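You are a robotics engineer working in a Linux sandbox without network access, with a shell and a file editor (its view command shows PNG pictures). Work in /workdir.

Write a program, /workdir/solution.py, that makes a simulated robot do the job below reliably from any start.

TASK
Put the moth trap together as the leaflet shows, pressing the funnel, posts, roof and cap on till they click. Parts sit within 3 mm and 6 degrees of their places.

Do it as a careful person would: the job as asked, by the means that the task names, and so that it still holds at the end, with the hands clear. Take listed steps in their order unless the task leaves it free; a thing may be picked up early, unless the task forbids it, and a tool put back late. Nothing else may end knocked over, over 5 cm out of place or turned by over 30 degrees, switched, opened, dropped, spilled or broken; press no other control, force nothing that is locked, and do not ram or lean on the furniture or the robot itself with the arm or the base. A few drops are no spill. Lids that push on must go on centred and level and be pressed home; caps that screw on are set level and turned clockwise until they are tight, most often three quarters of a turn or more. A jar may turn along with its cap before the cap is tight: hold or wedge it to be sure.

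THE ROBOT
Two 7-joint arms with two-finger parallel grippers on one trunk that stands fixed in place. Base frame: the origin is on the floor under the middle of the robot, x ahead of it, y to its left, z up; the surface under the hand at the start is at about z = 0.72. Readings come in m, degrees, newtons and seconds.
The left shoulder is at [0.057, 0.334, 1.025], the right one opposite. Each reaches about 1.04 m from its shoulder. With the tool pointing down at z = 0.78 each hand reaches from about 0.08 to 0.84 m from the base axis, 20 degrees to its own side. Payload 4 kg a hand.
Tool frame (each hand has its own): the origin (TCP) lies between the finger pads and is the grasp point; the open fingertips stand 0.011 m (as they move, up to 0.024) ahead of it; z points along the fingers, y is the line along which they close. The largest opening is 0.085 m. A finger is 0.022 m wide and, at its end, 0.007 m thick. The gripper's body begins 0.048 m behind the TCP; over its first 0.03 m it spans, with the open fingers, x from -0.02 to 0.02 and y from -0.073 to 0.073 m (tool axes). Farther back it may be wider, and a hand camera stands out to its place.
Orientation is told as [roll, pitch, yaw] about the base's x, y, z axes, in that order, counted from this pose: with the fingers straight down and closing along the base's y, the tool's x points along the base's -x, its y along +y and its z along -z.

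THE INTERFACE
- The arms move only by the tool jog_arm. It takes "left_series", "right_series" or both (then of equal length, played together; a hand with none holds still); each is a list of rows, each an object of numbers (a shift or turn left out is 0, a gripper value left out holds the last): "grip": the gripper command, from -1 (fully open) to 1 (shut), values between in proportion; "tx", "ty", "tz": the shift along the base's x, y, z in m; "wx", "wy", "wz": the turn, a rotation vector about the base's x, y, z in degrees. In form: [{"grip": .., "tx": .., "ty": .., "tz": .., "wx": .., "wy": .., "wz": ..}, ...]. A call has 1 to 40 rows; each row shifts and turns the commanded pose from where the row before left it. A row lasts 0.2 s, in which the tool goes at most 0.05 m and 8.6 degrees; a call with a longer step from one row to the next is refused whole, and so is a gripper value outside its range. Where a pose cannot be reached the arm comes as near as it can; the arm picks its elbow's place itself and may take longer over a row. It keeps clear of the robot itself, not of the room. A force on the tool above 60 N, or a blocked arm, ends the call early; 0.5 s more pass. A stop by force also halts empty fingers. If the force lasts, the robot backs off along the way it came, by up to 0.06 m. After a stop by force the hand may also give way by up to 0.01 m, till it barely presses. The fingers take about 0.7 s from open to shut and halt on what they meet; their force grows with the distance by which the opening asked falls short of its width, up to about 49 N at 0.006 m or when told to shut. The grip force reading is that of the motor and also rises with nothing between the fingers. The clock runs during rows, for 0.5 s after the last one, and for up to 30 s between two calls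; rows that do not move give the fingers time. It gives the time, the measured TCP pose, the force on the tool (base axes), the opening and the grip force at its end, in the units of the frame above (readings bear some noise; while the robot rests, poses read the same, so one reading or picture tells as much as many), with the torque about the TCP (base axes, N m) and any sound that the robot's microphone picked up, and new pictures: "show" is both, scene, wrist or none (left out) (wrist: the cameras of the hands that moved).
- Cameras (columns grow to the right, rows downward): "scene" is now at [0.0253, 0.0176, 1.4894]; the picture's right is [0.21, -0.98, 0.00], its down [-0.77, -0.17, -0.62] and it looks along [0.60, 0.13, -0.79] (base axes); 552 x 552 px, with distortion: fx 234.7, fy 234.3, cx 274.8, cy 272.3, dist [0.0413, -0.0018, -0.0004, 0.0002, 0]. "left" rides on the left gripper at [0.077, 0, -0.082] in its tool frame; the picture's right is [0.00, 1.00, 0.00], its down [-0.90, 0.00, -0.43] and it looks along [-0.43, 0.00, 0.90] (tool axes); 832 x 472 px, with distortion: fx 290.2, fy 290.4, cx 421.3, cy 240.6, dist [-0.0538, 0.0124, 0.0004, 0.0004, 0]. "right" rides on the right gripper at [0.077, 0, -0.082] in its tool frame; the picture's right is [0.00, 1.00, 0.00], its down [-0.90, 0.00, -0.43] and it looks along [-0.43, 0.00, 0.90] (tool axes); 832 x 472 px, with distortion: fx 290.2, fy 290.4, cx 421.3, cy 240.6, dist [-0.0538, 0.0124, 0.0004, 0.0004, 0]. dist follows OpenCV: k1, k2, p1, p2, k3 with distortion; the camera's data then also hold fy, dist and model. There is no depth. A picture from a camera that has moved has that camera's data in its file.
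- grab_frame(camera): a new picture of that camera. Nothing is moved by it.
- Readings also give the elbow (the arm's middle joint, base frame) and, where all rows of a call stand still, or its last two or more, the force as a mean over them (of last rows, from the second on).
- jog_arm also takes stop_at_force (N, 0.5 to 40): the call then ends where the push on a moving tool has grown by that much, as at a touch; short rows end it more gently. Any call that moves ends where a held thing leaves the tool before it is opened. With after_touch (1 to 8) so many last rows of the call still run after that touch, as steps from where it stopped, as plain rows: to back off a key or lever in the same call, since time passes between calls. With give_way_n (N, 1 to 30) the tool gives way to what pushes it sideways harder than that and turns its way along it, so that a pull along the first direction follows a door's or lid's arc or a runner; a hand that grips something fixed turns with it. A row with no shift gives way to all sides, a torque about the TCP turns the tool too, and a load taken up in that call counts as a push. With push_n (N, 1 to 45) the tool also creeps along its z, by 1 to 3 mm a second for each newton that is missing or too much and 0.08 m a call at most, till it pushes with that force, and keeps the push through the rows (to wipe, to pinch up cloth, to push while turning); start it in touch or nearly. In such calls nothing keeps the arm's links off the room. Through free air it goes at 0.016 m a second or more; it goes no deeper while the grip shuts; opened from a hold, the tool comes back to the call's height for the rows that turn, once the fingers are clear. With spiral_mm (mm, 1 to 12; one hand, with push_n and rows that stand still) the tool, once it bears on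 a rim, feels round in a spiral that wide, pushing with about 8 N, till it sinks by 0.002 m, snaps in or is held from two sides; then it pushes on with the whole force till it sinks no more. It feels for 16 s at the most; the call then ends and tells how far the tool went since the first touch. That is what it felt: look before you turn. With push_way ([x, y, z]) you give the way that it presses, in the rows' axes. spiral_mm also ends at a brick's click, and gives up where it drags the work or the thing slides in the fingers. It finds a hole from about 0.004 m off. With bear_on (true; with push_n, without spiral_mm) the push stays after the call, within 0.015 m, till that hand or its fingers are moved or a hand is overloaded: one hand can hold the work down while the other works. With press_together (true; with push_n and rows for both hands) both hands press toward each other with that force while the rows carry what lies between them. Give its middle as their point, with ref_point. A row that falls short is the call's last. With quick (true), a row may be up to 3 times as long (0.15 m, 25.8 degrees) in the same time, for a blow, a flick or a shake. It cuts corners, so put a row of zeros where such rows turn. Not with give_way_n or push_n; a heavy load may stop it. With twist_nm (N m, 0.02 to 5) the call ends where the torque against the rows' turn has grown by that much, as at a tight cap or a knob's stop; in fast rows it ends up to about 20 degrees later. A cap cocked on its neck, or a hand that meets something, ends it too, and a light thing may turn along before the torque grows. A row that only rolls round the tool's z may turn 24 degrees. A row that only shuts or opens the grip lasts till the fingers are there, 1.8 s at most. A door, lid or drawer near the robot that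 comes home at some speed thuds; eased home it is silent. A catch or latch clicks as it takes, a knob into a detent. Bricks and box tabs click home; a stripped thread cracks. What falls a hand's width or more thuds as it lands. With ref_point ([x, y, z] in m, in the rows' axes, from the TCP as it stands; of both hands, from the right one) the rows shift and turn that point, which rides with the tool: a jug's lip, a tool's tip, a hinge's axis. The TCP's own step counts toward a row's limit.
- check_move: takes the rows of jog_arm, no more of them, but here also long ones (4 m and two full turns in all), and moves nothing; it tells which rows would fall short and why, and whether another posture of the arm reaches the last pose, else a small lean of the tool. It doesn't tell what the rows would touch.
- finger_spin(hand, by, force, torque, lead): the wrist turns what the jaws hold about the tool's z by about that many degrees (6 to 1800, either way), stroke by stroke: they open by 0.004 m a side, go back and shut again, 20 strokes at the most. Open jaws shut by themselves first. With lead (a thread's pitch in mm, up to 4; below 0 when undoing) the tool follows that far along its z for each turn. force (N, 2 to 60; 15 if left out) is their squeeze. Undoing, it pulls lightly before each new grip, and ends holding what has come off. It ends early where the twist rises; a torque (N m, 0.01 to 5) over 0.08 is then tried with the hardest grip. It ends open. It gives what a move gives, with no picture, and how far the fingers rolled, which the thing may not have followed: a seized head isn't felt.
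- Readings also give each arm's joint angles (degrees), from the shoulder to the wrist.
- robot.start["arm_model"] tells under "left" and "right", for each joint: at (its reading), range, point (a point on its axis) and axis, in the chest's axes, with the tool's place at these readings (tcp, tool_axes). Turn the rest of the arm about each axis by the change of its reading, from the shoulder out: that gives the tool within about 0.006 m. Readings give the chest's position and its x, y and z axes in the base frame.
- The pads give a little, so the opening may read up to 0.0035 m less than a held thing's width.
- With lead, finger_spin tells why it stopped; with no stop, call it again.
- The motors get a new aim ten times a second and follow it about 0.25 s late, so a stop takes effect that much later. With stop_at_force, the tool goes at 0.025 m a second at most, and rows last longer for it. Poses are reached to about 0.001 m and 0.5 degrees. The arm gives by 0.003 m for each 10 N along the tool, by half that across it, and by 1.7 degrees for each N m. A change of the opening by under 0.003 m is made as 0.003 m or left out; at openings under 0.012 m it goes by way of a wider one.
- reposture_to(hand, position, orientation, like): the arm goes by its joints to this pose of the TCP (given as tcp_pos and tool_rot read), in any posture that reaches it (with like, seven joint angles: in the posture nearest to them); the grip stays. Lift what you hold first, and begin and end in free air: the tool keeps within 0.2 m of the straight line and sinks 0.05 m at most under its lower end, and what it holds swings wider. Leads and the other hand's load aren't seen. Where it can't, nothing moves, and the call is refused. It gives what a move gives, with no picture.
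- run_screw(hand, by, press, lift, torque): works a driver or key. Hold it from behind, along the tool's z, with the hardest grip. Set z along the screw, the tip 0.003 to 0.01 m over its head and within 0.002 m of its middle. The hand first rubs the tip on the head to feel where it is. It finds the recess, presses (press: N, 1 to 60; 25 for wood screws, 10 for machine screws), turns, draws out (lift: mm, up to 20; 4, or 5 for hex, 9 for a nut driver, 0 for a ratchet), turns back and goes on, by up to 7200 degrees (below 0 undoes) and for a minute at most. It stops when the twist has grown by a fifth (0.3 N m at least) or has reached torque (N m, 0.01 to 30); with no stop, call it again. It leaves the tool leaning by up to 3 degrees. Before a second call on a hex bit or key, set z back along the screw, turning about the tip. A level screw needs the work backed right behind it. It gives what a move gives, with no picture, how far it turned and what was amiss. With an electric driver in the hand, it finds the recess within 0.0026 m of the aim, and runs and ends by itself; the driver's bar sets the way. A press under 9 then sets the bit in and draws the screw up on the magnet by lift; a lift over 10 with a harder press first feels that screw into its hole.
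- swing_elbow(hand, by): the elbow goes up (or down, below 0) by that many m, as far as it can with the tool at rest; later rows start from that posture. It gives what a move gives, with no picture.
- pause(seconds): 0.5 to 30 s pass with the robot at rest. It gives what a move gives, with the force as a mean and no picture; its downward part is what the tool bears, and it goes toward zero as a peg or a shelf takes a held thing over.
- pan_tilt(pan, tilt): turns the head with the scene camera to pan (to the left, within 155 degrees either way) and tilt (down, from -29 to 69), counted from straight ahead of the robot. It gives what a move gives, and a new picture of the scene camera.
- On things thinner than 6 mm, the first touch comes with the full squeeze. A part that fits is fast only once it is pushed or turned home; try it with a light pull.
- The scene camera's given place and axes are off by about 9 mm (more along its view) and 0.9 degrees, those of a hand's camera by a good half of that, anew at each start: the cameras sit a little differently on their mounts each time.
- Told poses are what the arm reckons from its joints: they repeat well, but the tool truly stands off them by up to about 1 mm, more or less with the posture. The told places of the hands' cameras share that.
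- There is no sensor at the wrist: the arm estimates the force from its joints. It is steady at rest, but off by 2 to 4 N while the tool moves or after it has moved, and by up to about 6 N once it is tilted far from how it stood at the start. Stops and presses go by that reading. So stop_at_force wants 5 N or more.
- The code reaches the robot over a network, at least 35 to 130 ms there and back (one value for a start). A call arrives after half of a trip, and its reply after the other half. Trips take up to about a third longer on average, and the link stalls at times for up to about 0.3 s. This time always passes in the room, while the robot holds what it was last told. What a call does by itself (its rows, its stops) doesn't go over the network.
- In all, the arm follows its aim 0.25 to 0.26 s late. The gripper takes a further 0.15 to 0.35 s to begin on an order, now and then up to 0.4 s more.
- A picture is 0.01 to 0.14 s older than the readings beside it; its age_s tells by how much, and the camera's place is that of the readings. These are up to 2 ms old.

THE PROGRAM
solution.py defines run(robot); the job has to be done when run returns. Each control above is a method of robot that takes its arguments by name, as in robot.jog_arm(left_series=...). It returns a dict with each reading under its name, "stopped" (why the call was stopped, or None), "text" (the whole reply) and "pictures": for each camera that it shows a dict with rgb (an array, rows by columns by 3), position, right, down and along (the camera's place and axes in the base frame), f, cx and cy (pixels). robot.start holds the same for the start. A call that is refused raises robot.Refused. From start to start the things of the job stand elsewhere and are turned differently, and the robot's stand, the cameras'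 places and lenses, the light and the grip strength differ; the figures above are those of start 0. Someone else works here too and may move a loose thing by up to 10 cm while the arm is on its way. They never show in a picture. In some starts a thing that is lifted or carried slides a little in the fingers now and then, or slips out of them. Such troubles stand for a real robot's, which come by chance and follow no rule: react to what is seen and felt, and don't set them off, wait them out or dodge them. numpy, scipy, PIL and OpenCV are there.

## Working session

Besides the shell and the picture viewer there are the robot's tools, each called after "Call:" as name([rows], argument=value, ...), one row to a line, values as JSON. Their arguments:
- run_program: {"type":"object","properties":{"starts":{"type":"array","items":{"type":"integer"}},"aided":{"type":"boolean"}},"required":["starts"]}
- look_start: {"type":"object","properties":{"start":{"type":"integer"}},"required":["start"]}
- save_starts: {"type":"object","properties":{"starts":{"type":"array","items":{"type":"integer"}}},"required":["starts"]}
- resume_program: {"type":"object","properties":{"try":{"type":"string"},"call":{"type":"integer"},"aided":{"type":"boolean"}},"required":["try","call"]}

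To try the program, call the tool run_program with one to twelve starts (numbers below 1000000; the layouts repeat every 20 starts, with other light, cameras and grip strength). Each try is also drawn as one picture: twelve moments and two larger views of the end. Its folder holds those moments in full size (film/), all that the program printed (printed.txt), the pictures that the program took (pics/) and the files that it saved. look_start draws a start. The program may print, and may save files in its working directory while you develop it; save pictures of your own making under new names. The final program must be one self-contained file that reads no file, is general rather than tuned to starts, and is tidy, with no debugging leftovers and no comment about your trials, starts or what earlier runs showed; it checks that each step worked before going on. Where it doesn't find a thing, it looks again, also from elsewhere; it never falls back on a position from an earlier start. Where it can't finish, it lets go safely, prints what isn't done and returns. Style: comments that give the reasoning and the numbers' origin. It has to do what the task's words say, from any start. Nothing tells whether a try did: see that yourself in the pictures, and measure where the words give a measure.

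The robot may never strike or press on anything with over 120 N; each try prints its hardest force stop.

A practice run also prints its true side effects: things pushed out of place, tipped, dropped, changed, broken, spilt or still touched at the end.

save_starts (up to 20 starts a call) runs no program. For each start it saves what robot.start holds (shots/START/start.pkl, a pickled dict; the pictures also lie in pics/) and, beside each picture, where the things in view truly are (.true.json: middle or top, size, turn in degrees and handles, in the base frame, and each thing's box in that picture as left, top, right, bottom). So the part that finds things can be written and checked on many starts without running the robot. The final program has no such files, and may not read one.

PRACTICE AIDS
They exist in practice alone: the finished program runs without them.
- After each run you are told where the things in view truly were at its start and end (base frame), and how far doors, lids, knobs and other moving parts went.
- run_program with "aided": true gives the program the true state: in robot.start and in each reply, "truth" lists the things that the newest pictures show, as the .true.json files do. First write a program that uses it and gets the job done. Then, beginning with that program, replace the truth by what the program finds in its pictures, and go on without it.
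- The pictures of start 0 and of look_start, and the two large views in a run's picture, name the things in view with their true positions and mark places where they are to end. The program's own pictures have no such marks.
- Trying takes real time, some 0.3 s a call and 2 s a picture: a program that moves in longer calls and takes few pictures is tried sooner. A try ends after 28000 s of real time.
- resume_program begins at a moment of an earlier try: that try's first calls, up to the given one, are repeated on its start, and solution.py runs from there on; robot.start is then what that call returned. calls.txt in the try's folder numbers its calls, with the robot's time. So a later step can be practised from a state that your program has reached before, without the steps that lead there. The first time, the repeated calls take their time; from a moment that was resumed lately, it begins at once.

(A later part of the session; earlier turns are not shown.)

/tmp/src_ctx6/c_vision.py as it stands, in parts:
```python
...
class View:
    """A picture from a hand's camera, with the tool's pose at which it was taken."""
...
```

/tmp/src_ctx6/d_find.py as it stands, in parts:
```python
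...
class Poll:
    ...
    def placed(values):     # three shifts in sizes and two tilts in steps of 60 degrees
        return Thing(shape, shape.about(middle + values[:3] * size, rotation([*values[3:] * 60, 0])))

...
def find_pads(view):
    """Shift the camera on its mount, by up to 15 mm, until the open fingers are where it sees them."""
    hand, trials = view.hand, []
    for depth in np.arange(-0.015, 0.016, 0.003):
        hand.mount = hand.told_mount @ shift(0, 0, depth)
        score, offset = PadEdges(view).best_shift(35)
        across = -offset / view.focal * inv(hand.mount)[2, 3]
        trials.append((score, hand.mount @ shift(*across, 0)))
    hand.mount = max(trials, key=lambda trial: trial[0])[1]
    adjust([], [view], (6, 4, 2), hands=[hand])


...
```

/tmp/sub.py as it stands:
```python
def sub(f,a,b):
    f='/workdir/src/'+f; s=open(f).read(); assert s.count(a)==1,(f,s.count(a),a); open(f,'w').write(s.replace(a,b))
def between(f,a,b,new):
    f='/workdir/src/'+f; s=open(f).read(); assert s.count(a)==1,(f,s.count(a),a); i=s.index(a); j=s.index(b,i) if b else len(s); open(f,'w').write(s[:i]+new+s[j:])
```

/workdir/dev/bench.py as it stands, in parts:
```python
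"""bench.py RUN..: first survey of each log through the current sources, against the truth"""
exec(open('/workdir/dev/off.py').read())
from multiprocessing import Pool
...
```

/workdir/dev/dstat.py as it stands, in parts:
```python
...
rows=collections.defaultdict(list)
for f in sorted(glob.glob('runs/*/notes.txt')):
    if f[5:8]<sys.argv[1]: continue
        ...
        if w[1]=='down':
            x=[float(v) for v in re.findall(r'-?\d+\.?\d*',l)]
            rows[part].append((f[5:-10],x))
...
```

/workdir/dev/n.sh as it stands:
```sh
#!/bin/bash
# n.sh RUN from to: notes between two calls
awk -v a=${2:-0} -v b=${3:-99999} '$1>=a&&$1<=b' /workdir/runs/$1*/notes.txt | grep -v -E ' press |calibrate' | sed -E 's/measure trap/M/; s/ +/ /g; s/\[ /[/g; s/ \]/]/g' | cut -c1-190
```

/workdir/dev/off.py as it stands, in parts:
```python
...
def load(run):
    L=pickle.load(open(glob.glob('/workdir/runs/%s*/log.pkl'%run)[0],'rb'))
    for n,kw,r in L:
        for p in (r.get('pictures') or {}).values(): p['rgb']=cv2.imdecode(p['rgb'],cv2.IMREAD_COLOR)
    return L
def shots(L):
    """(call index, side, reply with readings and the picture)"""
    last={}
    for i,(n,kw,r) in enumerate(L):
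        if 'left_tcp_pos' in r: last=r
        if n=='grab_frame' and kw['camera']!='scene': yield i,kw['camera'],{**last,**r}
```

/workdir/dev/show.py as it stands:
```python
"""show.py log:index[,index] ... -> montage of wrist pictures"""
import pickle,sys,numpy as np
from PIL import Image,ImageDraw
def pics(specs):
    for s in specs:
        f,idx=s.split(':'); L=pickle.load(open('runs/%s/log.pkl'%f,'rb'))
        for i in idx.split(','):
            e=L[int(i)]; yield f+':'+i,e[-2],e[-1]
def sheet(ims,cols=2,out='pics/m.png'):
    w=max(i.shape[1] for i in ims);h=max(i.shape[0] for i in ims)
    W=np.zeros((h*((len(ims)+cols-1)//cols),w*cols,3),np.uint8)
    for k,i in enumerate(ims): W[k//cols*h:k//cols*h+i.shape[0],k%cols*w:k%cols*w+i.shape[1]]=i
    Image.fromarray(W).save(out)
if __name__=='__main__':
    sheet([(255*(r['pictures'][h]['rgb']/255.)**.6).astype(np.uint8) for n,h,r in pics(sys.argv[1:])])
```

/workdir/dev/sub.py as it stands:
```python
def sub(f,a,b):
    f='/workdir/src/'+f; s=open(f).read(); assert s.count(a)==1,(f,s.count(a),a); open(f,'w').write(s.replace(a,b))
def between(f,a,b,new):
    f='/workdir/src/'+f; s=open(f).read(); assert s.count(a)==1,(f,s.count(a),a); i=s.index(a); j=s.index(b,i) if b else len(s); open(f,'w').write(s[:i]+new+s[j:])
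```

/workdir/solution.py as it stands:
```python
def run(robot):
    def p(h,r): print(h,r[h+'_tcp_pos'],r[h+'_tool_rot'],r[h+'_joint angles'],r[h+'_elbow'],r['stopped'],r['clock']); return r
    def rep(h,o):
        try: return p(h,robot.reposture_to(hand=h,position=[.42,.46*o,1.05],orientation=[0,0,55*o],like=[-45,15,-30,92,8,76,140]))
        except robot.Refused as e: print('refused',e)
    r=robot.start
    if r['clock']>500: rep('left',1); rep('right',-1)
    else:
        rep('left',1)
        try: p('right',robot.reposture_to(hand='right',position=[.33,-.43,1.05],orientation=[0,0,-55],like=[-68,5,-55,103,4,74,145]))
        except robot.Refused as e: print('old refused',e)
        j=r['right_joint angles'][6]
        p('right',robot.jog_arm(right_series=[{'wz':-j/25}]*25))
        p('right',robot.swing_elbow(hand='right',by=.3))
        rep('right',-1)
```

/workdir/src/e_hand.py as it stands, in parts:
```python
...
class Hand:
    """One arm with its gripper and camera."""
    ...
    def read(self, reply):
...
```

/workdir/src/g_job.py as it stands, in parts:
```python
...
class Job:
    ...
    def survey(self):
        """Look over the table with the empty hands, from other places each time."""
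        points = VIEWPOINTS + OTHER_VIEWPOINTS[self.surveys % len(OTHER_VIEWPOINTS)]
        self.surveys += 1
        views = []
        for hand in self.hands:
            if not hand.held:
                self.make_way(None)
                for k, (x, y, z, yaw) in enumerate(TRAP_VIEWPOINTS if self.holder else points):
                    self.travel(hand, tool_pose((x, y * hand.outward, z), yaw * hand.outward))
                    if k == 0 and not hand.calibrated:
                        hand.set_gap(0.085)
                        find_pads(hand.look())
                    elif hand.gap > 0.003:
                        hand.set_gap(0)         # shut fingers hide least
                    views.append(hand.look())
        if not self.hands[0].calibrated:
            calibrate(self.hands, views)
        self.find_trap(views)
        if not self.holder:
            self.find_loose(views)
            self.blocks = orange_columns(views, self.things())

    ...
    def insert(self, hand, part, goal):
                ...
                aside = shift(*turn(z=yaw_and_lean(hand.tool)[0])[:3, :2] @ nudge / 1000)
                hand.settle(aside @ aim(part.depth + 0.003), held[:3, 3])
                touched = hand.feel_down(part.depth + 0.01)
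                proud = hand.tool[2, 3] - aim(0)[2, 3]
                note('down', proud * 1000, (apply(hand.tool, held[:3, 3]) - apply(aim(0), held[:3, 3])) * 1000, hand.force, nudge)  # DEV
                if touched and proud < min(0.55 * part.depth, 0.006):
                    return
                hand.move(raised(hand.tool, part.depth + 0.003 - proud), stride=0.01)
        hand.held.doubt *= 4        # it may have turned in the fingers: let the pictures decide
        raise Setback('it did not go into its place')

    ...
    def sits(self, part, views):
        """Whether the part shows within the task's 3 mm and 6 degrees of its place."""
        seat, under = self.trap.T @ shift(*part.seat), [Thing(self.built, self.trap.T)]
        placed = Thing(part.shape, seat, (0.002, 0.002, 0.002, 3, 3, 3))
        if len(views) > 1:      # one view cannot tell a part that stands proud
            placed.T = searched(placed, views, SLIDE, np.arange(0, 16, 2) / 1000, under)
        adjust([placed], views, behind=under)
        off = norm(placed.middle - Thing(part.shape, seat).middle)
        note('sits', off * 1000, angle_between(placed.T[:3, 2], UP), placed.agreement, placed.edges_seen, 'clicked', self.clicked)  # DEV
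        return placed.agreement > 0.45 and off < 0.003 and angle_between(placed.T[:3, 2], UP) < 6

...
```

View /workdir/pics/m.png

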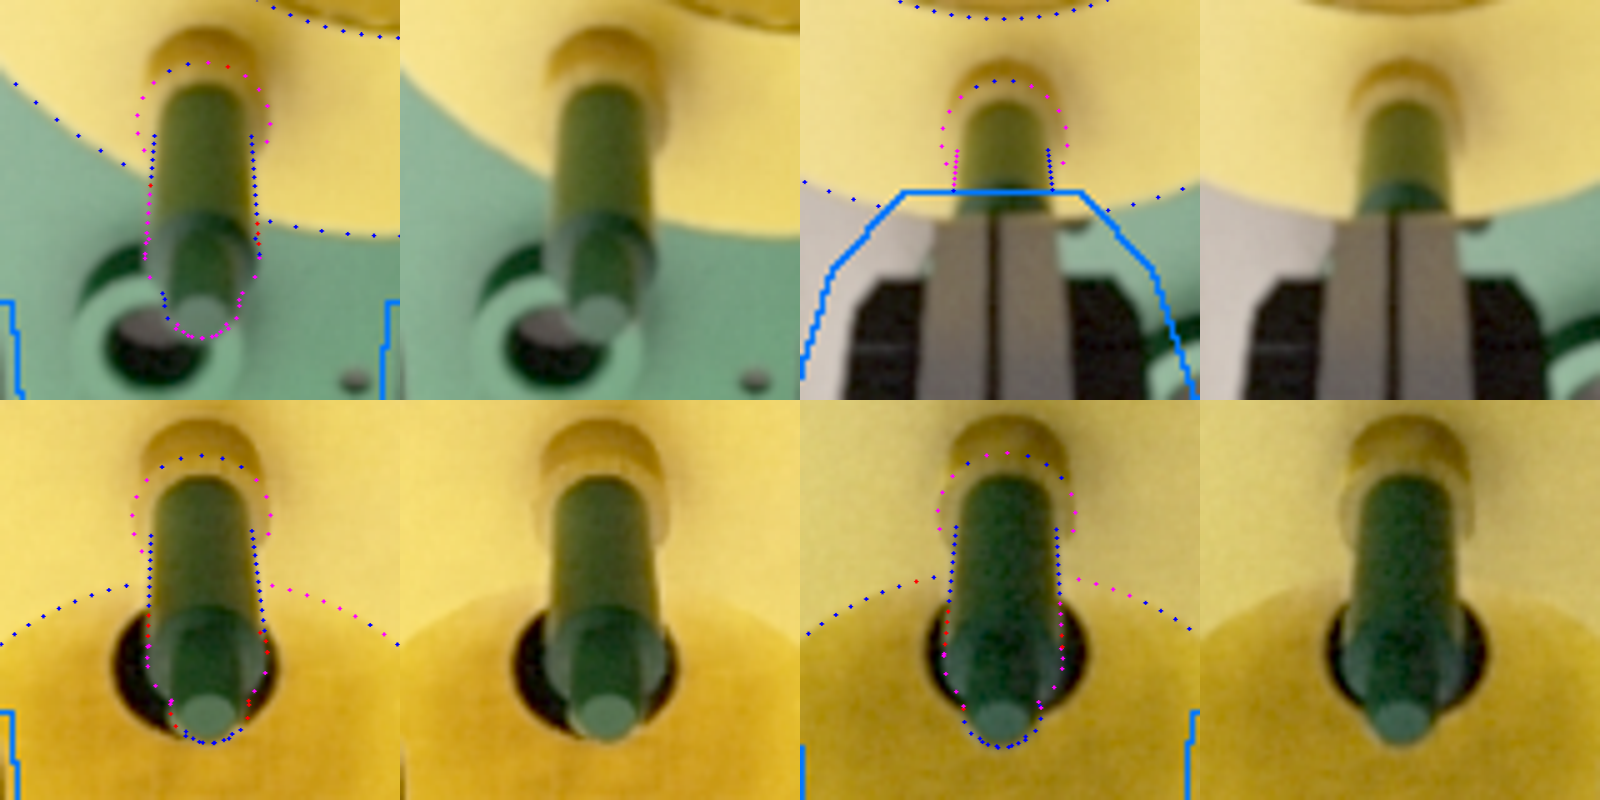

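```bash
cd /workdir && export OMP_NUM_THREADS=1 OPENBLAS_NUM_THREADS=1; cat > /tmp/e.py <<'E'
exec(open('dev/sub.py').read())
sub('g_job.py',"        return placed.agreement > 0.45 and off","        # Few of a post's edges may show against a dark or green ground, but none of an absent one.\n        return placed.agreement > 0.3 and off")
sub('d_find.py','"""Shift the camera on its mount, by up to 15 mm, until the open fingers are where it sees them."""','"""Shift the camera on its mount until the open fingers are where it sees them."""')
sub('d_find.py',"    for depth in np.arange(-0.015, 0.016, 0.003):","    for depth in np.arange(-0.027, 0.028, 0.003):       # it errs most along its view (task)")
E
python /tmp/e.py; cat > /tmp/t.py <<'E'
exec(open('/workdir/dev/off.py').read())
for f in sorted(glob.glob('/workdir/runs/03[12]*/log.pkl')):
    name=f.split('/')[-2]; L=pickle.load(open(f,'rb'))[:30]; out=[]; done=set()
    for n,kw,r in L:
        for p in (r.get('pictures') or {}).values(): p['rgb']=cv2.imdecode(p['rgb'],cv2.IMREAD_COLOR)
    class R: start=L[0][2]
    cal=[l for l in open(f.replace('log.pkl','notes.txt')) if 'calibrate' in l]
    if not cal: continue
    import re
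    x=np.array([float(v) for v in re.findall(r'-?\d+\.?\d*',cal[-1])])[-12:].reshape(2,6)
    for i,side,r in shots(L):
        if side in done: continue
        done.add(side); h=Hand(R,side); h.read(r|{'stopped':None}); v=View(r['pictures'][side],h); find_pads(v)
        out.append('%.2f %s'%(h.agreement,((inv(h.told_mount)@h.mount)[:3,3]*1000-x[len(done)-1,:3]).round(1)))
    print(name,*out)
E
python /tmp/t.py; dev/build.sh
```

```text
031_start84 0.83 [-0.  -0.2  0.4] 0.82 [ 0.5  0.8 -0.2]
031_start87 0.49 [-0.1  0.2  0.4] 0.70 [ 1.2 -0.6  0.6]
031_start88 0.83 [-0.1  1.   0.4] 0.79 [-0.8  0.2  0.1]
031_start89 0.87 [0.1 0.4 0.5] 0.63 [ 0.1 -0.9 -0.9]
031_start90 0.64 [0.3 0.7 0.2] 0.91 [-0.3 -0.2  0.4]
032_start102 0.88 [-0.3 -0.2  0.6] 0.83 [-0.5  0.7 -0.2]
032_start103 0.72 [0.6 0.2 0.3] 0.91 [0.4 0.3 0.1]
032_start104 0.67 [ 0.6 -0.1  0.3] 0.61 [-0.1  0.2  0.1]
032_start105 0.92 [-0.8 -0.2  0.5] 0.68 [-1.3  0.1  0.1]
032_start106 0.72 [-0.   0.6  0.7] 0.66 [-0.1  0.5  0.2]
032_start107 0.74 [-1.  -0.3  0.8] 0.93 [ 0.8 -0.5  1.1]
032_start108 0.74 [0.6 0.5 0.3] 0.49 [ 1.1 -1.8  0.3]
032_start109 0.84 [-0.2 -0.1  0.7] 0.70 [-0.4  0.6  0.1]
032_start110 0.87 [0.5 0.6 0.1] 0.84 [0.1 0.4 0.4]
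032_start111 0.63 [-0.5 -0.9  1. ] 0.74 [-0.1 -0.4  0.4]
032_start112 0.83 [0.2 0.  0.7] 0.75 [ 0.3 -2.6 -0.1]
1673 solution.py
```

Call:
run_program(starts=[110,113,114,115,116,117,118,119,120,121], aided=true)

```text
start 110: the program ran to its end; ended at 583 s after 361 calls; force stops 0; side effects: none; picture: runs/036_start110/film.png
truly, at the start (base frame, m): trap bucket middle [0.613, -0.169, 0.77], turned -8.0 degrees; lure cage middle [0.844, 0.338, 0.756], turned 100.0 degrees; trap funnel middle [0.686, 0.153, 0.754], turned 4.0 degrees; trap post middle [0.517, -0.291, 0.758], turned -91.0 degrees; trap post middle [0.516, -0.341, 0.758], turned -91.0 degrees; trap post middle [0.515, -0.391, 0.758], turned -91.0 degrees; trap roof middle [0.704, -0.427, 0.733], turned -129.0 degrees; cage cap middle [0.653, -0.018, 0.728], turned 92.0 degrees; cage stand middle [0.64, 0.28, 0.733], turned -90.0 degrees; post rack middle [0.516, -0.341, 0.73], turned -91.0 degrees
truly, at the end (base frame, m): trap bucket middle [0.456, -0.009, 0.77], turned 5.0 degrees; lure cage middle [0.456, -0.01, 0.924], turned -22.0 degrees; trap funnel middle [0.456, -0.009, 0.845], turned -138.0 degrees; trap post middle [0.475, 0.047, 0.897], turned -49.0 degrees; trap post middle [0.399, -0.021, 0.897], turned -49.0 degrees; trap post middle [0.496, -0.053, 0.897], turned -49.0 degrees; trap roof middle [0.456, -0.009, 0.928], turned -138.0 degrees; cage cap middle [0.456, -0.01, 0.962], turned 129.0 degrees; post rack middle [0.516, -0.341, 0.73], turned -91.0 degrees; cage stand middle [0.64, 0.28, 0.733], turned -90.0 degrees
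funnel: it slipped out of the fingers
The moth trap is put together.
calls 362 cpu 78

start 113: the program ran to its end; ended at 564 s after 334 calls; force stops 0; side effects: none; picture: runs/036_start113/film.png
truly, at the start (base frame, m): trap bucket middle [0.574, -0.082, 0.77], turned 132.0 degrees; lure cage middle [0.761, 0.297, 0.756], turned 155.0 degrees; trap funnel middle [0.596, 0.153, 0.754], turned -96.0 degrees; trap post middle [0.485, -0.294, 0.758], turned -113.0 degrees; trap post middle [0.466, -0.34, 0.758], turned -113.0 degrees; trap post middle [0.446, -0.386, 0.758], turned -113.0 degrees; trap roof middle [0.639, -0.316, 0.733], turned 4.0 degrees; cage cap middle [0.471, 0.297, 0.728], turned 0.0 degrees; post rack middle [0.466, -0.34, 0.73], turned -113.0 degrees; cage stand middle [0.54, 0.28, 0.733], turned -90.0 degrees
truly, at the end (base frame, m): trap bucket middle [0.45, -0.021, 0.77], turned 131.0 degrees; lure cage middle [0.45, -0.021, 0.924], turned 51.0 degrees; trap funnel middle [0.45, -0.021, 0.845], turned -135.0 degrees; trap post middle [0.393, -0.036, 0.897], turned -174.0 degrees; trap post middle [0.491, -0.063, 0.897], turned -82.0 degrees; trap post middle [0.465, 0.036, 0.897], turned -53.0 degrees; trap roof middle [0.45, -0.021, 0.928], turned -15.0 degrees; cage cap middle [0.45, -0.021, 0.962], turned -105.0 degrees; post rack middle [0.466, -0.34, 0.73], turned -113.0 degrees; cage stand middle [0.54, 0.28, 0.733], turned -90.0 degrees
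post 1: it slipped out of the fingers
The moth trap is put together.
calls 335 cpu 75

start 114: the program ran to its end; ended at 456 s after 267 calls; force stops 0; side effects: none; picture: runs/036_start114/film.png
truly, at the start (base frame, m): trap bucket middle [0.397, -0.126, 0.77], turned -77.0 degrees; lure cage middle [0.519, 0.035, 0.756], turned 132.0 degrees; trap funnel middle [0.658, 0.019, 0.754], turned 111.0 degrees; trap post middle [0.467, -0.299, 0.758], turned -100.0 degrees; trap post middle [0.459, -0.348, 0.758], turned -100.0 degrees; trap post middle [0.45, -0.398, 0.758], turned -100.0 degrees; trap roof middle [0.675, -0.198, 0.733], turned -90.0 degrees; cage cap middle [0.337, 0.179, 0.728], turned -139.0 degrees; post rack middle [0.459, -0.348, 0.73], turned -100.0 degrees; cage stand middle [0.54, 0.28, 0.733], turned -90.0 degrees
truly, at the end (base frame, m): trap bucket middle [0.398, -0.127, 0.77], turned -76.0 degrees; lure cage middle [0.398, -0.126, 0.924], turned 118.0 degrees; trap funnel middle [0.398, -0.127, 0.845], turned 46.0 degrees; trap post middle [0.356, -0.086, 0.897], turned -40.0 degrees; trap post middle [0.384, -0.184, 0.897], turned -70.0 degrees; trap post middle [0.455, -0.111, 0.897], turned -32.0 degrees; trap roof middle [0.398, -0.127, 0.928], turned -74.0 degrees; cage cap middle [0.398, -0.126, 0.962], turned -168.0 degrees; post rack middle [0.458, -0.348, 0.73], turned -100.0 degrees; cage stand middle [0.54, 0.28, 0.733], turned -90.0 degrees
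funnel: it is not where it was
The moth trap is put together.
calls 268 cpu 69

start 115: the program ran to its end; ended at 1003 s after 482 calls; force stops 0; side effects: none; picture: runs/036_start115/film.png
truly, at the start (base frame, m): trap bucket middle [0.695, -0.089, 0.77], turned -107.0 degrees; lure cage middle [0.681, 0.442, 0.756], turned -54.0 degrees; trap funnel middle [0.552, 0.118, 0.754], turned -79.0 degrees; trap post middle [0.489, -0.182, 0.758], turned -61.0 degrees; trap post middle [0.513, -0.225, 0.758], turned -61.0 degrees; trap post middle [0.537, -0.269, 0.758], turned -61.0 degrees; trap roof middle [0.752, -0.357, 0.733], turned -80.0 degrees; cage cap middle [0.832, 0.041, 0.728], turned -142.0 degrees; post rack middle [0.513, -0.225, 0.73], turned -61.0 degrees
truly, at the end (base frame, m): trap bucket middle [0.391, -0.042, 0.77], turned -86.0 degrees; lure cage middle [0.391, -0.042, 0.924], turned -126.0 degrees; trap funnel middle [0.391, -0.042, 0.845], turned -84.0 degrees; trap post middle [0.367, -0.096, 0.897], turned -11.0 degrees; trap roof middle [0.391, -0.042, 0.928], turned -85.0 degrees; cage cap middle [0.836, 0.04, 0.728], turned -142.0 degrees; cage stand middle [0.64, 0.33, 0.733], turned -90.0 degrees; post rack middle [0.513, -0.225, 0.73], turned -61.0 degrees
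funnel: it is not where it was
cap: the trap is not where it was
cap: the trap is not where it was
cap: the trap is not where it was
cap: the trap is not where it was
cap: the trap is not where it was
cap: the trap is not where it was
cap: the trap is not where it was
cap: the trap is not where it was
cap: the trap is not where it was
cap: the trap is not where it was
Not fitted: cap
calls 483 cpu 128

start 116: the program ran to its end; ended at 584 s after 332 calls; force stops 0; side effects: none; picture: runs/036_start116/film.png
truly, at the start (base frame, m): trap bucket middle [0.652, -0.018, 0.77], turned 178.0 degrees; lure cage middle [0.803, 0.188, 0.756], turned 58.0 degrees; trap funnel middle [0.629, 0.23, 0.754], turned 16.0 degrees; trap post middle [0.52, -0.097, 0.758], turned -83.0 degrees; trap post middle [0.526, -0.146, 0.758], turned -83.0 degrees; trap post middle [0.532, -0.196, 0.758], turned -83.0 degrees; trap roof middle [0.724, -0.267, 0.733], turned -119.0 degrees; cage cap middle [0.841, 0.293, 0.728], turned -126.0 degrees; post rack middle [0.526, -0.146, 0.73], turned -83.0 degrees; cage stand middle [0.59, 0.43, 0.733], turned -90.0 degrees
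truly, at the end (base frame, m): trap bucket middle [0.42, 0.047, 0.77], turned -163.0 degrees; lure cage middle [0.42, 0.047, 0.924], turned -13.0 degrees; trap funnel middle [0.42, 0.047, 0.845], turned -70.0 degrees; trap post middle [0.411, -0.011, 0.897], turned -49.0 degrees; trap roof middle [0.42, 0.047, 0.928], turned -70.0 degrees; cage cap middle [0.42, 0.047, 0.962], turned 150.0 degrees; cage stand middle [0.59, 0.43, 0.733], turned -90.0 degrees
bucket: it slipped out of the fingers
roof: it slipped out of the fingers
The moth trap is put together.
calls 333 cpu 116

start 117: the program ran to its end; ended at 591 s after 333 calls; force stops 0; side effects: none; picture: runs/036_start117/film.png
truly, at the start (base frame, m): trap bucket middle [0.684, -0.162, 0.77], turned -75.0 degrees; lure cage middle [0.638, 0.202, 0.756], turned -81.0 degrees; trap funnel middle [0.66, 0.04, 0.754], turned -13.0 degrees; trap post middle [0.436, -0.2, 0.758], turned -59.0 degrees; trap post middle [0.461, -0.243, 0.758], turned -59.0 degrees; trap post middle [0.487, -0.286, 0.758], turned -59.0 degrees; trap roof middle [0.627, -0.473, 0.733], turned -89.0 degrees; cage cap middle [0.835, 0.189, 0.728], turned 74.0 degrees; post rack middle [0.461, -0.243, 0.73], turned -59.0 degrees; cage stand middle [0.59, 0.28, 0.733], turned -90.0 degrees
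truly, at the end (base frame, m): trap bucket middle [0.449, -0.021, 0.77], turned -52.0 degrees; lure cage middle [0.45, -0.021, 0.924], turned -107.0 degrees; trap funnel middle [0.449, -0.021, 0.845], turned -68.0 degrees; trap post middle [0.44, -0.079, 0.897], turned -52.0 degrees; trap post middle [0.504, 0.001, 0.897], turned -39.0 degrees; trap roof middle [0.449, -0.021, 0.928], turned -68.0 degrees; cage cap middle [0.45, -0.021, 0.962], turned -24.0 degrees; post rack middle [0.461, -0.243, 0.73], turned -60.0 degrees; cage stand middle [0.59, 0.28, 0.733], turned -90.0 degrees
roof: it slipped out of the fingers
roof: it slipped out of the fingers
The moth trap is put together.
calls 334 cpu 102

start 118: the program ran to its end; ended at 596 s after 327 calls; force stops 0; side effects: none; picture: runs/036_start118/film.png
truly, at the start (base frame, m): trap bucket middle [0.574, -0.036, 0.77], turned -125.0 degrees; lure cage middle [0.605, 0.428, 0.756], turned 164.0 degrees; trap funnel middle [0.643, 0.235, 0.754], turned 153.0 degrees; trap post middle [0.617, -0.194, 0.758], turned -82.0 degrees; trap post middle [0.624, -0.243, 0.758], turned -82.0 degrees; trap post middle [0.631, -0.293, 0.758], turned -82.0 degrees; trap roof middle [0.826, -0.149, 0.733], turned 60.0 degrees; cage cap middle [0.654, 0.49, 0.728], turned -72.0 degrees; post rack middle [0.624, -0.243, 0.73], turned -82.0 degrees
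truly, at the end (base frame, m): trap bucket middle [0.468, -0.003, 0.77], turned -125.0 degrees; lure cage middle [0.467, -0.003, 0.924], turned 119.0 degrees; trap funnel middle [0.468, -0.003, 0.845], turned 164.0 degrees; trap post middle [0.525, 0.012, 0.897], turned -69.0 degrees; trap post middle [0.452, -0.06, 0.897], turned -69.0 degrees; trap post middle [0.427, 0.04, 0.897], turned -37.0 degrees; trap roof middle [0.468, -0.003, 0.928], turned 164.0 degrees; cage cap middle [0.467, -0.003, 0.962], turned -133.0 degrees; cage stand middle [0.69, 0.38, 0.733], turned -90.0 degrees; post rack middle [0.624, -0.243, 0.73], turned -82.0 degrees
funnel: it is not where it was
lure cage: it slipped out of the fingers
The moth trap is put together.
calls 328 cpu 122

start 119: the program ran to its end; ended at 477 s after 282 calls; force stops 0; side effects: none; picture: runs/036_start119/film.png
truly, at the start (base frame, m): trap bucket middle [0.643, 0.02, 0.77], turned -3.0 degrees; lure cage middle [0.767, 0.232, 0.756], turned -66.0 degrees; trap funnel middle [0.583, 0.215, 0.754], turned 180.0 degrees; trap post middle [0.444, -0.098, 0.758], turned -90.0 degrees; trap post middle [0.445, -0.148, 0.758], turned -90.0 degrees; trap post middle [0.445, -0.198, 0.758], turned -90.0 degrees; trap roof middle [0.604, -0.211, 0.733], turned 77.0 degrees; cage cap middle [0.447, 0.361, 0.728], turned -170.0 degrees; post rack middle [0.445, -0.148, 0.73], turned -90.0 degrees; cage stand middle [0.54, 0.38, 0.733], turned -90.0 degrees
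truly, at the end (base frame, m): trap bucket middle [0.39, 0.079, 0.77], turned 15.0 degrees; lure cage middle [0.39, 0.079, 0.924], turned -152.0 degrees; trap funnel middle [0.39, 0.079, 0.845], turned 168.0 degrees; trap post middle [0.446, 0.098, 0.897], turned -71.0 degrees; trap post middle [0.378, 0.022, 0.897], turned -72.0 degrees; trap post middle [0.346, 0.119, 0.897], turned -41.0 degrees; trap roof middle [0.39, 0.079, 0.928], turned 168.0 degrees; cage cap middle [0.39, 0.079, 0.962], turned 121.0 degrees; cage stand middle [0.54, 0.38, 0.733], turned -90.0 degrees; post rack middle [0.445, -0.148, 0.73], turned -90.0 degrees
bucket: it is not where it was
The moth trap is put together.
calls 283 cpu 73

start 120: the program ran to its end; ended at 484 s after 290 calls; force stops 0; side effects: none; picture: runs/036_start120/film.png
truly, at the start (base frame, m): trap bucket middle [0.66, 0.1, 0.77], turned -90.0 degrees; lure cage middle [0.678, 0.452, 0.756], turned -112.0 degrees; trap funnel middle [0.523, 0.3, 0.754], turned -62.0 degrees; trap post middle [0.522, -0.111, 0.758], turned -73.0 degrees; trap post middle [0.536, -0.159, 0.758], turned -73.0 degrees; trap post middle [0.55, -0.207, 0.758], turned -73.0 degrees; trap roof middle [0.742, -0.116, 0.733], turned 173.0 degrees; cage cap middle [0.59, 0.568, 0.728], turned 16.0 degrees; post rack middle [0.536, -0.159, 0.73], turned -73.0 degrees; cage stand middle [0.59, 0.48, 0.733], turned -90.0 degrees
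truly, at the end (base frame, m): trap bucket middle [0.427, 0.04, 0.77], turned -109.0 degrees; lure cage middle [0.426, 0.04, 0.924], turned -162.0 degrees; trap funnel middle [0.427, 0.04, 0.845], turned -124.0 degrees; trap post middle [0.374, 0.014, 0.897], turned 5.0 degrees; trap post middle [0.431, 0.099, 0.897], turned -9.0 degrees; trap post middle [0.476, 0.007, 0.897], turned -48.0 degrees; trap roof middle [0.427, 0.04, 0.928], turned -124.0 degrees; cage cap middle [0.426, 0.04, 0.962], turned -21.0 degrees; cage stand middle [0.59, 0.48, 0.733], turned -90.0 degrees
bucket: it is not where it was
The moth trap is put together.
calls 291 cpu 72

start 121: the program ran to its end; ended at 403 s after 266 calls; force stops 0; side effects: none; picture: runs/036_start121/film.png
truly, at the start (base frame, m): trap bucket middle [0.73, -0.154, 0.77], turned -113.0 degrees; lure cage middle [0.792, 0.211, 0.756], turned 122.0 degrees; trap funnel middle [0.61, 0.067, 0.754], turned -64.0 degrees; trap post middle [0.444, -0.169, 0.758], turned -76.0 degrees; trap post middle [0.456, -0.218, 0.758], turned -76.0 degrees; trap post middle [0.468, -0.266, 0.758], turned -76.0 degrees; trap roof middle [0.649, -0.396, 0.733], turned -155.0 degrees; cage cap middle [0.78, 0.052, 0.728], turned -66.0 degrees; post rack middle [0.456, -0.218, 0.73], turned -76.0 degrees
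truly, at the end (base frame, m): trap bucket middle [0.399, -0.004, 0.77], turned -73.0 degrees; lure cage middle [0.398, -0.004, 0.924], turned 42.0 degrees; trap funnel middle [0.399, -0.004, 0.845], turned -79.0 degrees; trap post middle [0.38, -0.059, 0.897], turned -95.0 degrees; trap roof middle [0.399, -0.004, 0.928], turned -79.0 degrees; cage cap middle [0.398, -0.004, 0.962], turned -146.0 degrees; cage stand middle [0.59, 0.33, 0.733], turned -90.0 degrees; post rack middle [0.456, -0.218, 0.73], turned -76.0 degrees
The moth trap is put together.
calls 267 cpu 36
```

```bash
cd /workdir && export OMP_NUM_THREADS=1 OPENBLAS_NUM_THREADS=1; dev/n.sh 036_start115 255 330 | cut -c1-180; grep -h unfold runs/036*/notes.txt
```

```text
256 follow [390.8 -42.37 840.59] [-0.54 -1.42 0.59] 0.82 206
256 sits 0.86 0.29 1.0 67 clicked False
257 plan cap left 11.59 [0.83 0.04 0.75 150.08 -16.42 -28.62 0.] [0.39 -0.04 0.98 95.33 -33.13 -2.72 0.]
260 follow [832.12 41.41 727.79] [0.16 1.01 -0.4] 1.0 44
262 follow [831.71 41.33 727.48] [-0.42 -0.08 -0.32] 1.0 44
269 gripped 36.7 [-0.84 -0.1 0.7]
271 M [391.91 -42.03 719.93] [1.06 0.6 -0.07] 5.33 0.6 70 held [0.21 0.07 0.8] [0.01 -0.04 0.] 0.94 30
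271 SETBACK cap the trap is not where it was
279 found trap [390.97 -41.36 719.89] 5.23 0.85 next is on False
282 M [391.5 -42.16 720.09] [0.31 -0.39 0.09] 5.41 0.54 56 held [0.2 0.05 0.82] [0.01 -0.03 0.] 0.97 31
282 SETBACK cap the trap is not where it was
305 sits 0.0 0.07 0.0 0 clicked False
305 found trap [392. -41.93 720.45] 5.25 0.75 next is on False
305 found cap [832.44 40.11 728.22 1. 0.98 341.4 0.]
307 plan cap left 11.54 [0.83 0.04 0.75 150.08 -16.43 -28.63 0.] [0.39 -0.04 0.98 80.23 -32.53 5.53 0.]
310 follow [832.68 41.02 727.82] [0.24 0.91 -0.39] 1.0 47
312 follow [832.11 40.97 727.42] [-0.57 -0.05 -0.41] 1.0 44
319 gripped 36.7 [-0.1 -0.54 0.89]
321 M [391.55 -41.67 720.16] [-0.29 0.3 0.16] 5.35 0.56 57 held [0.15 0.01 0.48] [0. -0.03 0.] 0.94 30
321 SETBACK cap the trap is not where it was
328 found trap [390.92 -41.68 719.92] 5.22 0.84 next is on False
242 unfold left [16.8, 12.9, 46.1, 94.7, -9.5, 76.7, 156.1]
```

```bash
cd /workdir && export OMP_NUM_THREADS=1 OPENBLAS_NUM_THREADS=1; python dev/replay.py 036_start115 -q -o -w 271,321 2>&1 | tail -3
```

```text
cap: the trap is not where it was
cap: the trap is not where it was
end of log (322, 'jog_arm')
```

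View /workdir/pics/m.png

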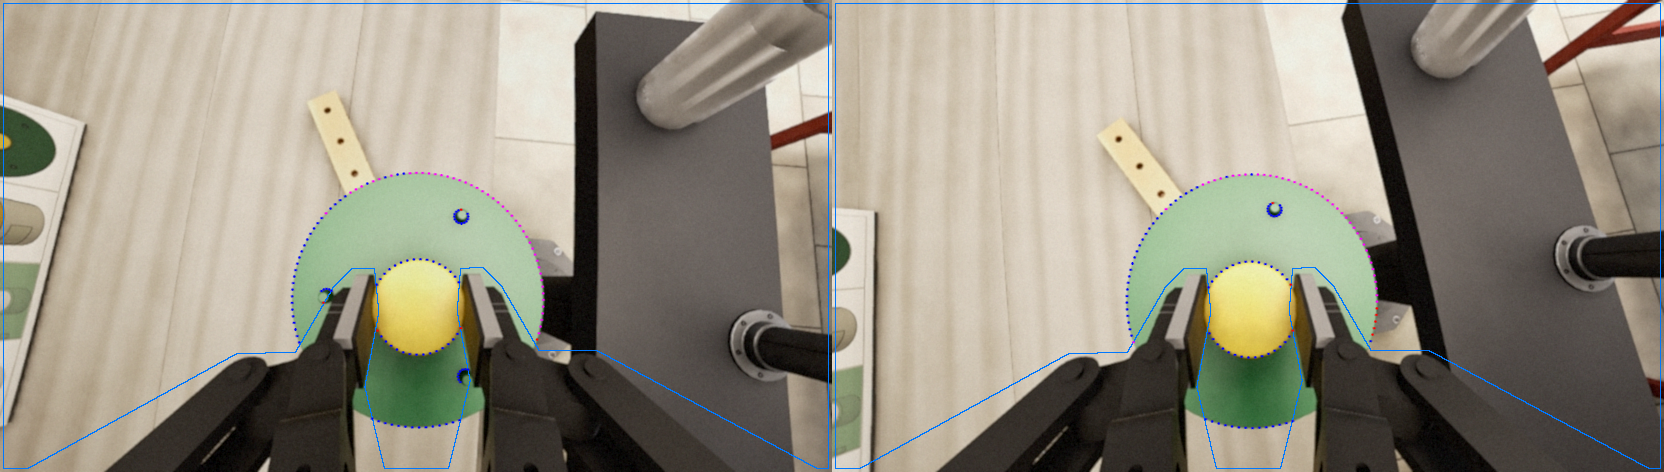

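```bash
cd /workdir && export OMP_NUM_THREADS=1 OPENBLAS_NUM_THREADS=1; cat > /tmp/t.py <<'E'
exec(open('/workdir/dev/off.py').read())
def wb(rgb):
    rgb=rgb.astype(np.float32); pale=(rgb.max(2)>50)&(rgb.min(2)>.6*rgb.max(2))
    return cv2.GaussianBlur(rgb*(128/np.median(rgb[pale],0)),(0,0),.6)
L=load('036_start115'); r=wb(L[270][2]['pictures']['left']['rgb']); hsv=cv2.cvtColor(r,cv2.COLOR_RGB2HSV)
for x,y in((330,230),(430,185),(480,205),(520,250),(535,290),(300,100),(560,150)): print(x,y,r[y,x].round(),hsv[y,x].round(2))
ims=[]
for name,c in (('036_start115',270),('036_start115',9),('036_start114',9),('036_start116',22),('036_start117',22),('036_start118',9),('032_start103',22),('032_start105',9),('032_start111',22)):
    L=load(name); c=min(i for i,_,_ in shots(L) if i>=c); rgb=list(L[c][2]['pictures'].values())[0]['rgb']; r=wb(rgb); h,s,v=cv2.split(cv2.cvtColor(r,cv2.COLOR_RGB2HSV))
    old=(s>.2)&(h>=np.where(v<60,55,70))&(h<170); new=(r[...,1]-np.maximum(r[...,0],r[...,2])>9)&~old&(h>=70)
    im=rgb.copy(); im[new]=(255,0,255); ims.append(cv2.resize(im,None,fx=.6,fy=.6,interpolation=cv2.INTER_AREA))
sheet(ims,3)
E
python /tmp/t.py
```

```text
330 230 [105. 135. 119.] [149.38   0.22 134.84]
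430 185 [113. 140. 129.] [156.43   0.19 139.88]
480 205 [118. 142. 135.] [162.22   0.17 141.85]
520 250 [117. 141. 135.] [163.58   0.17 141.04]
535 290 [115. 140. 130.] [157.01   0.18 140.19]
300 100 [150. 147. 158.] [259.3    0.07 158.01]
560 150 [164. 164. 180.] [240.3    0.09 180.13]
```

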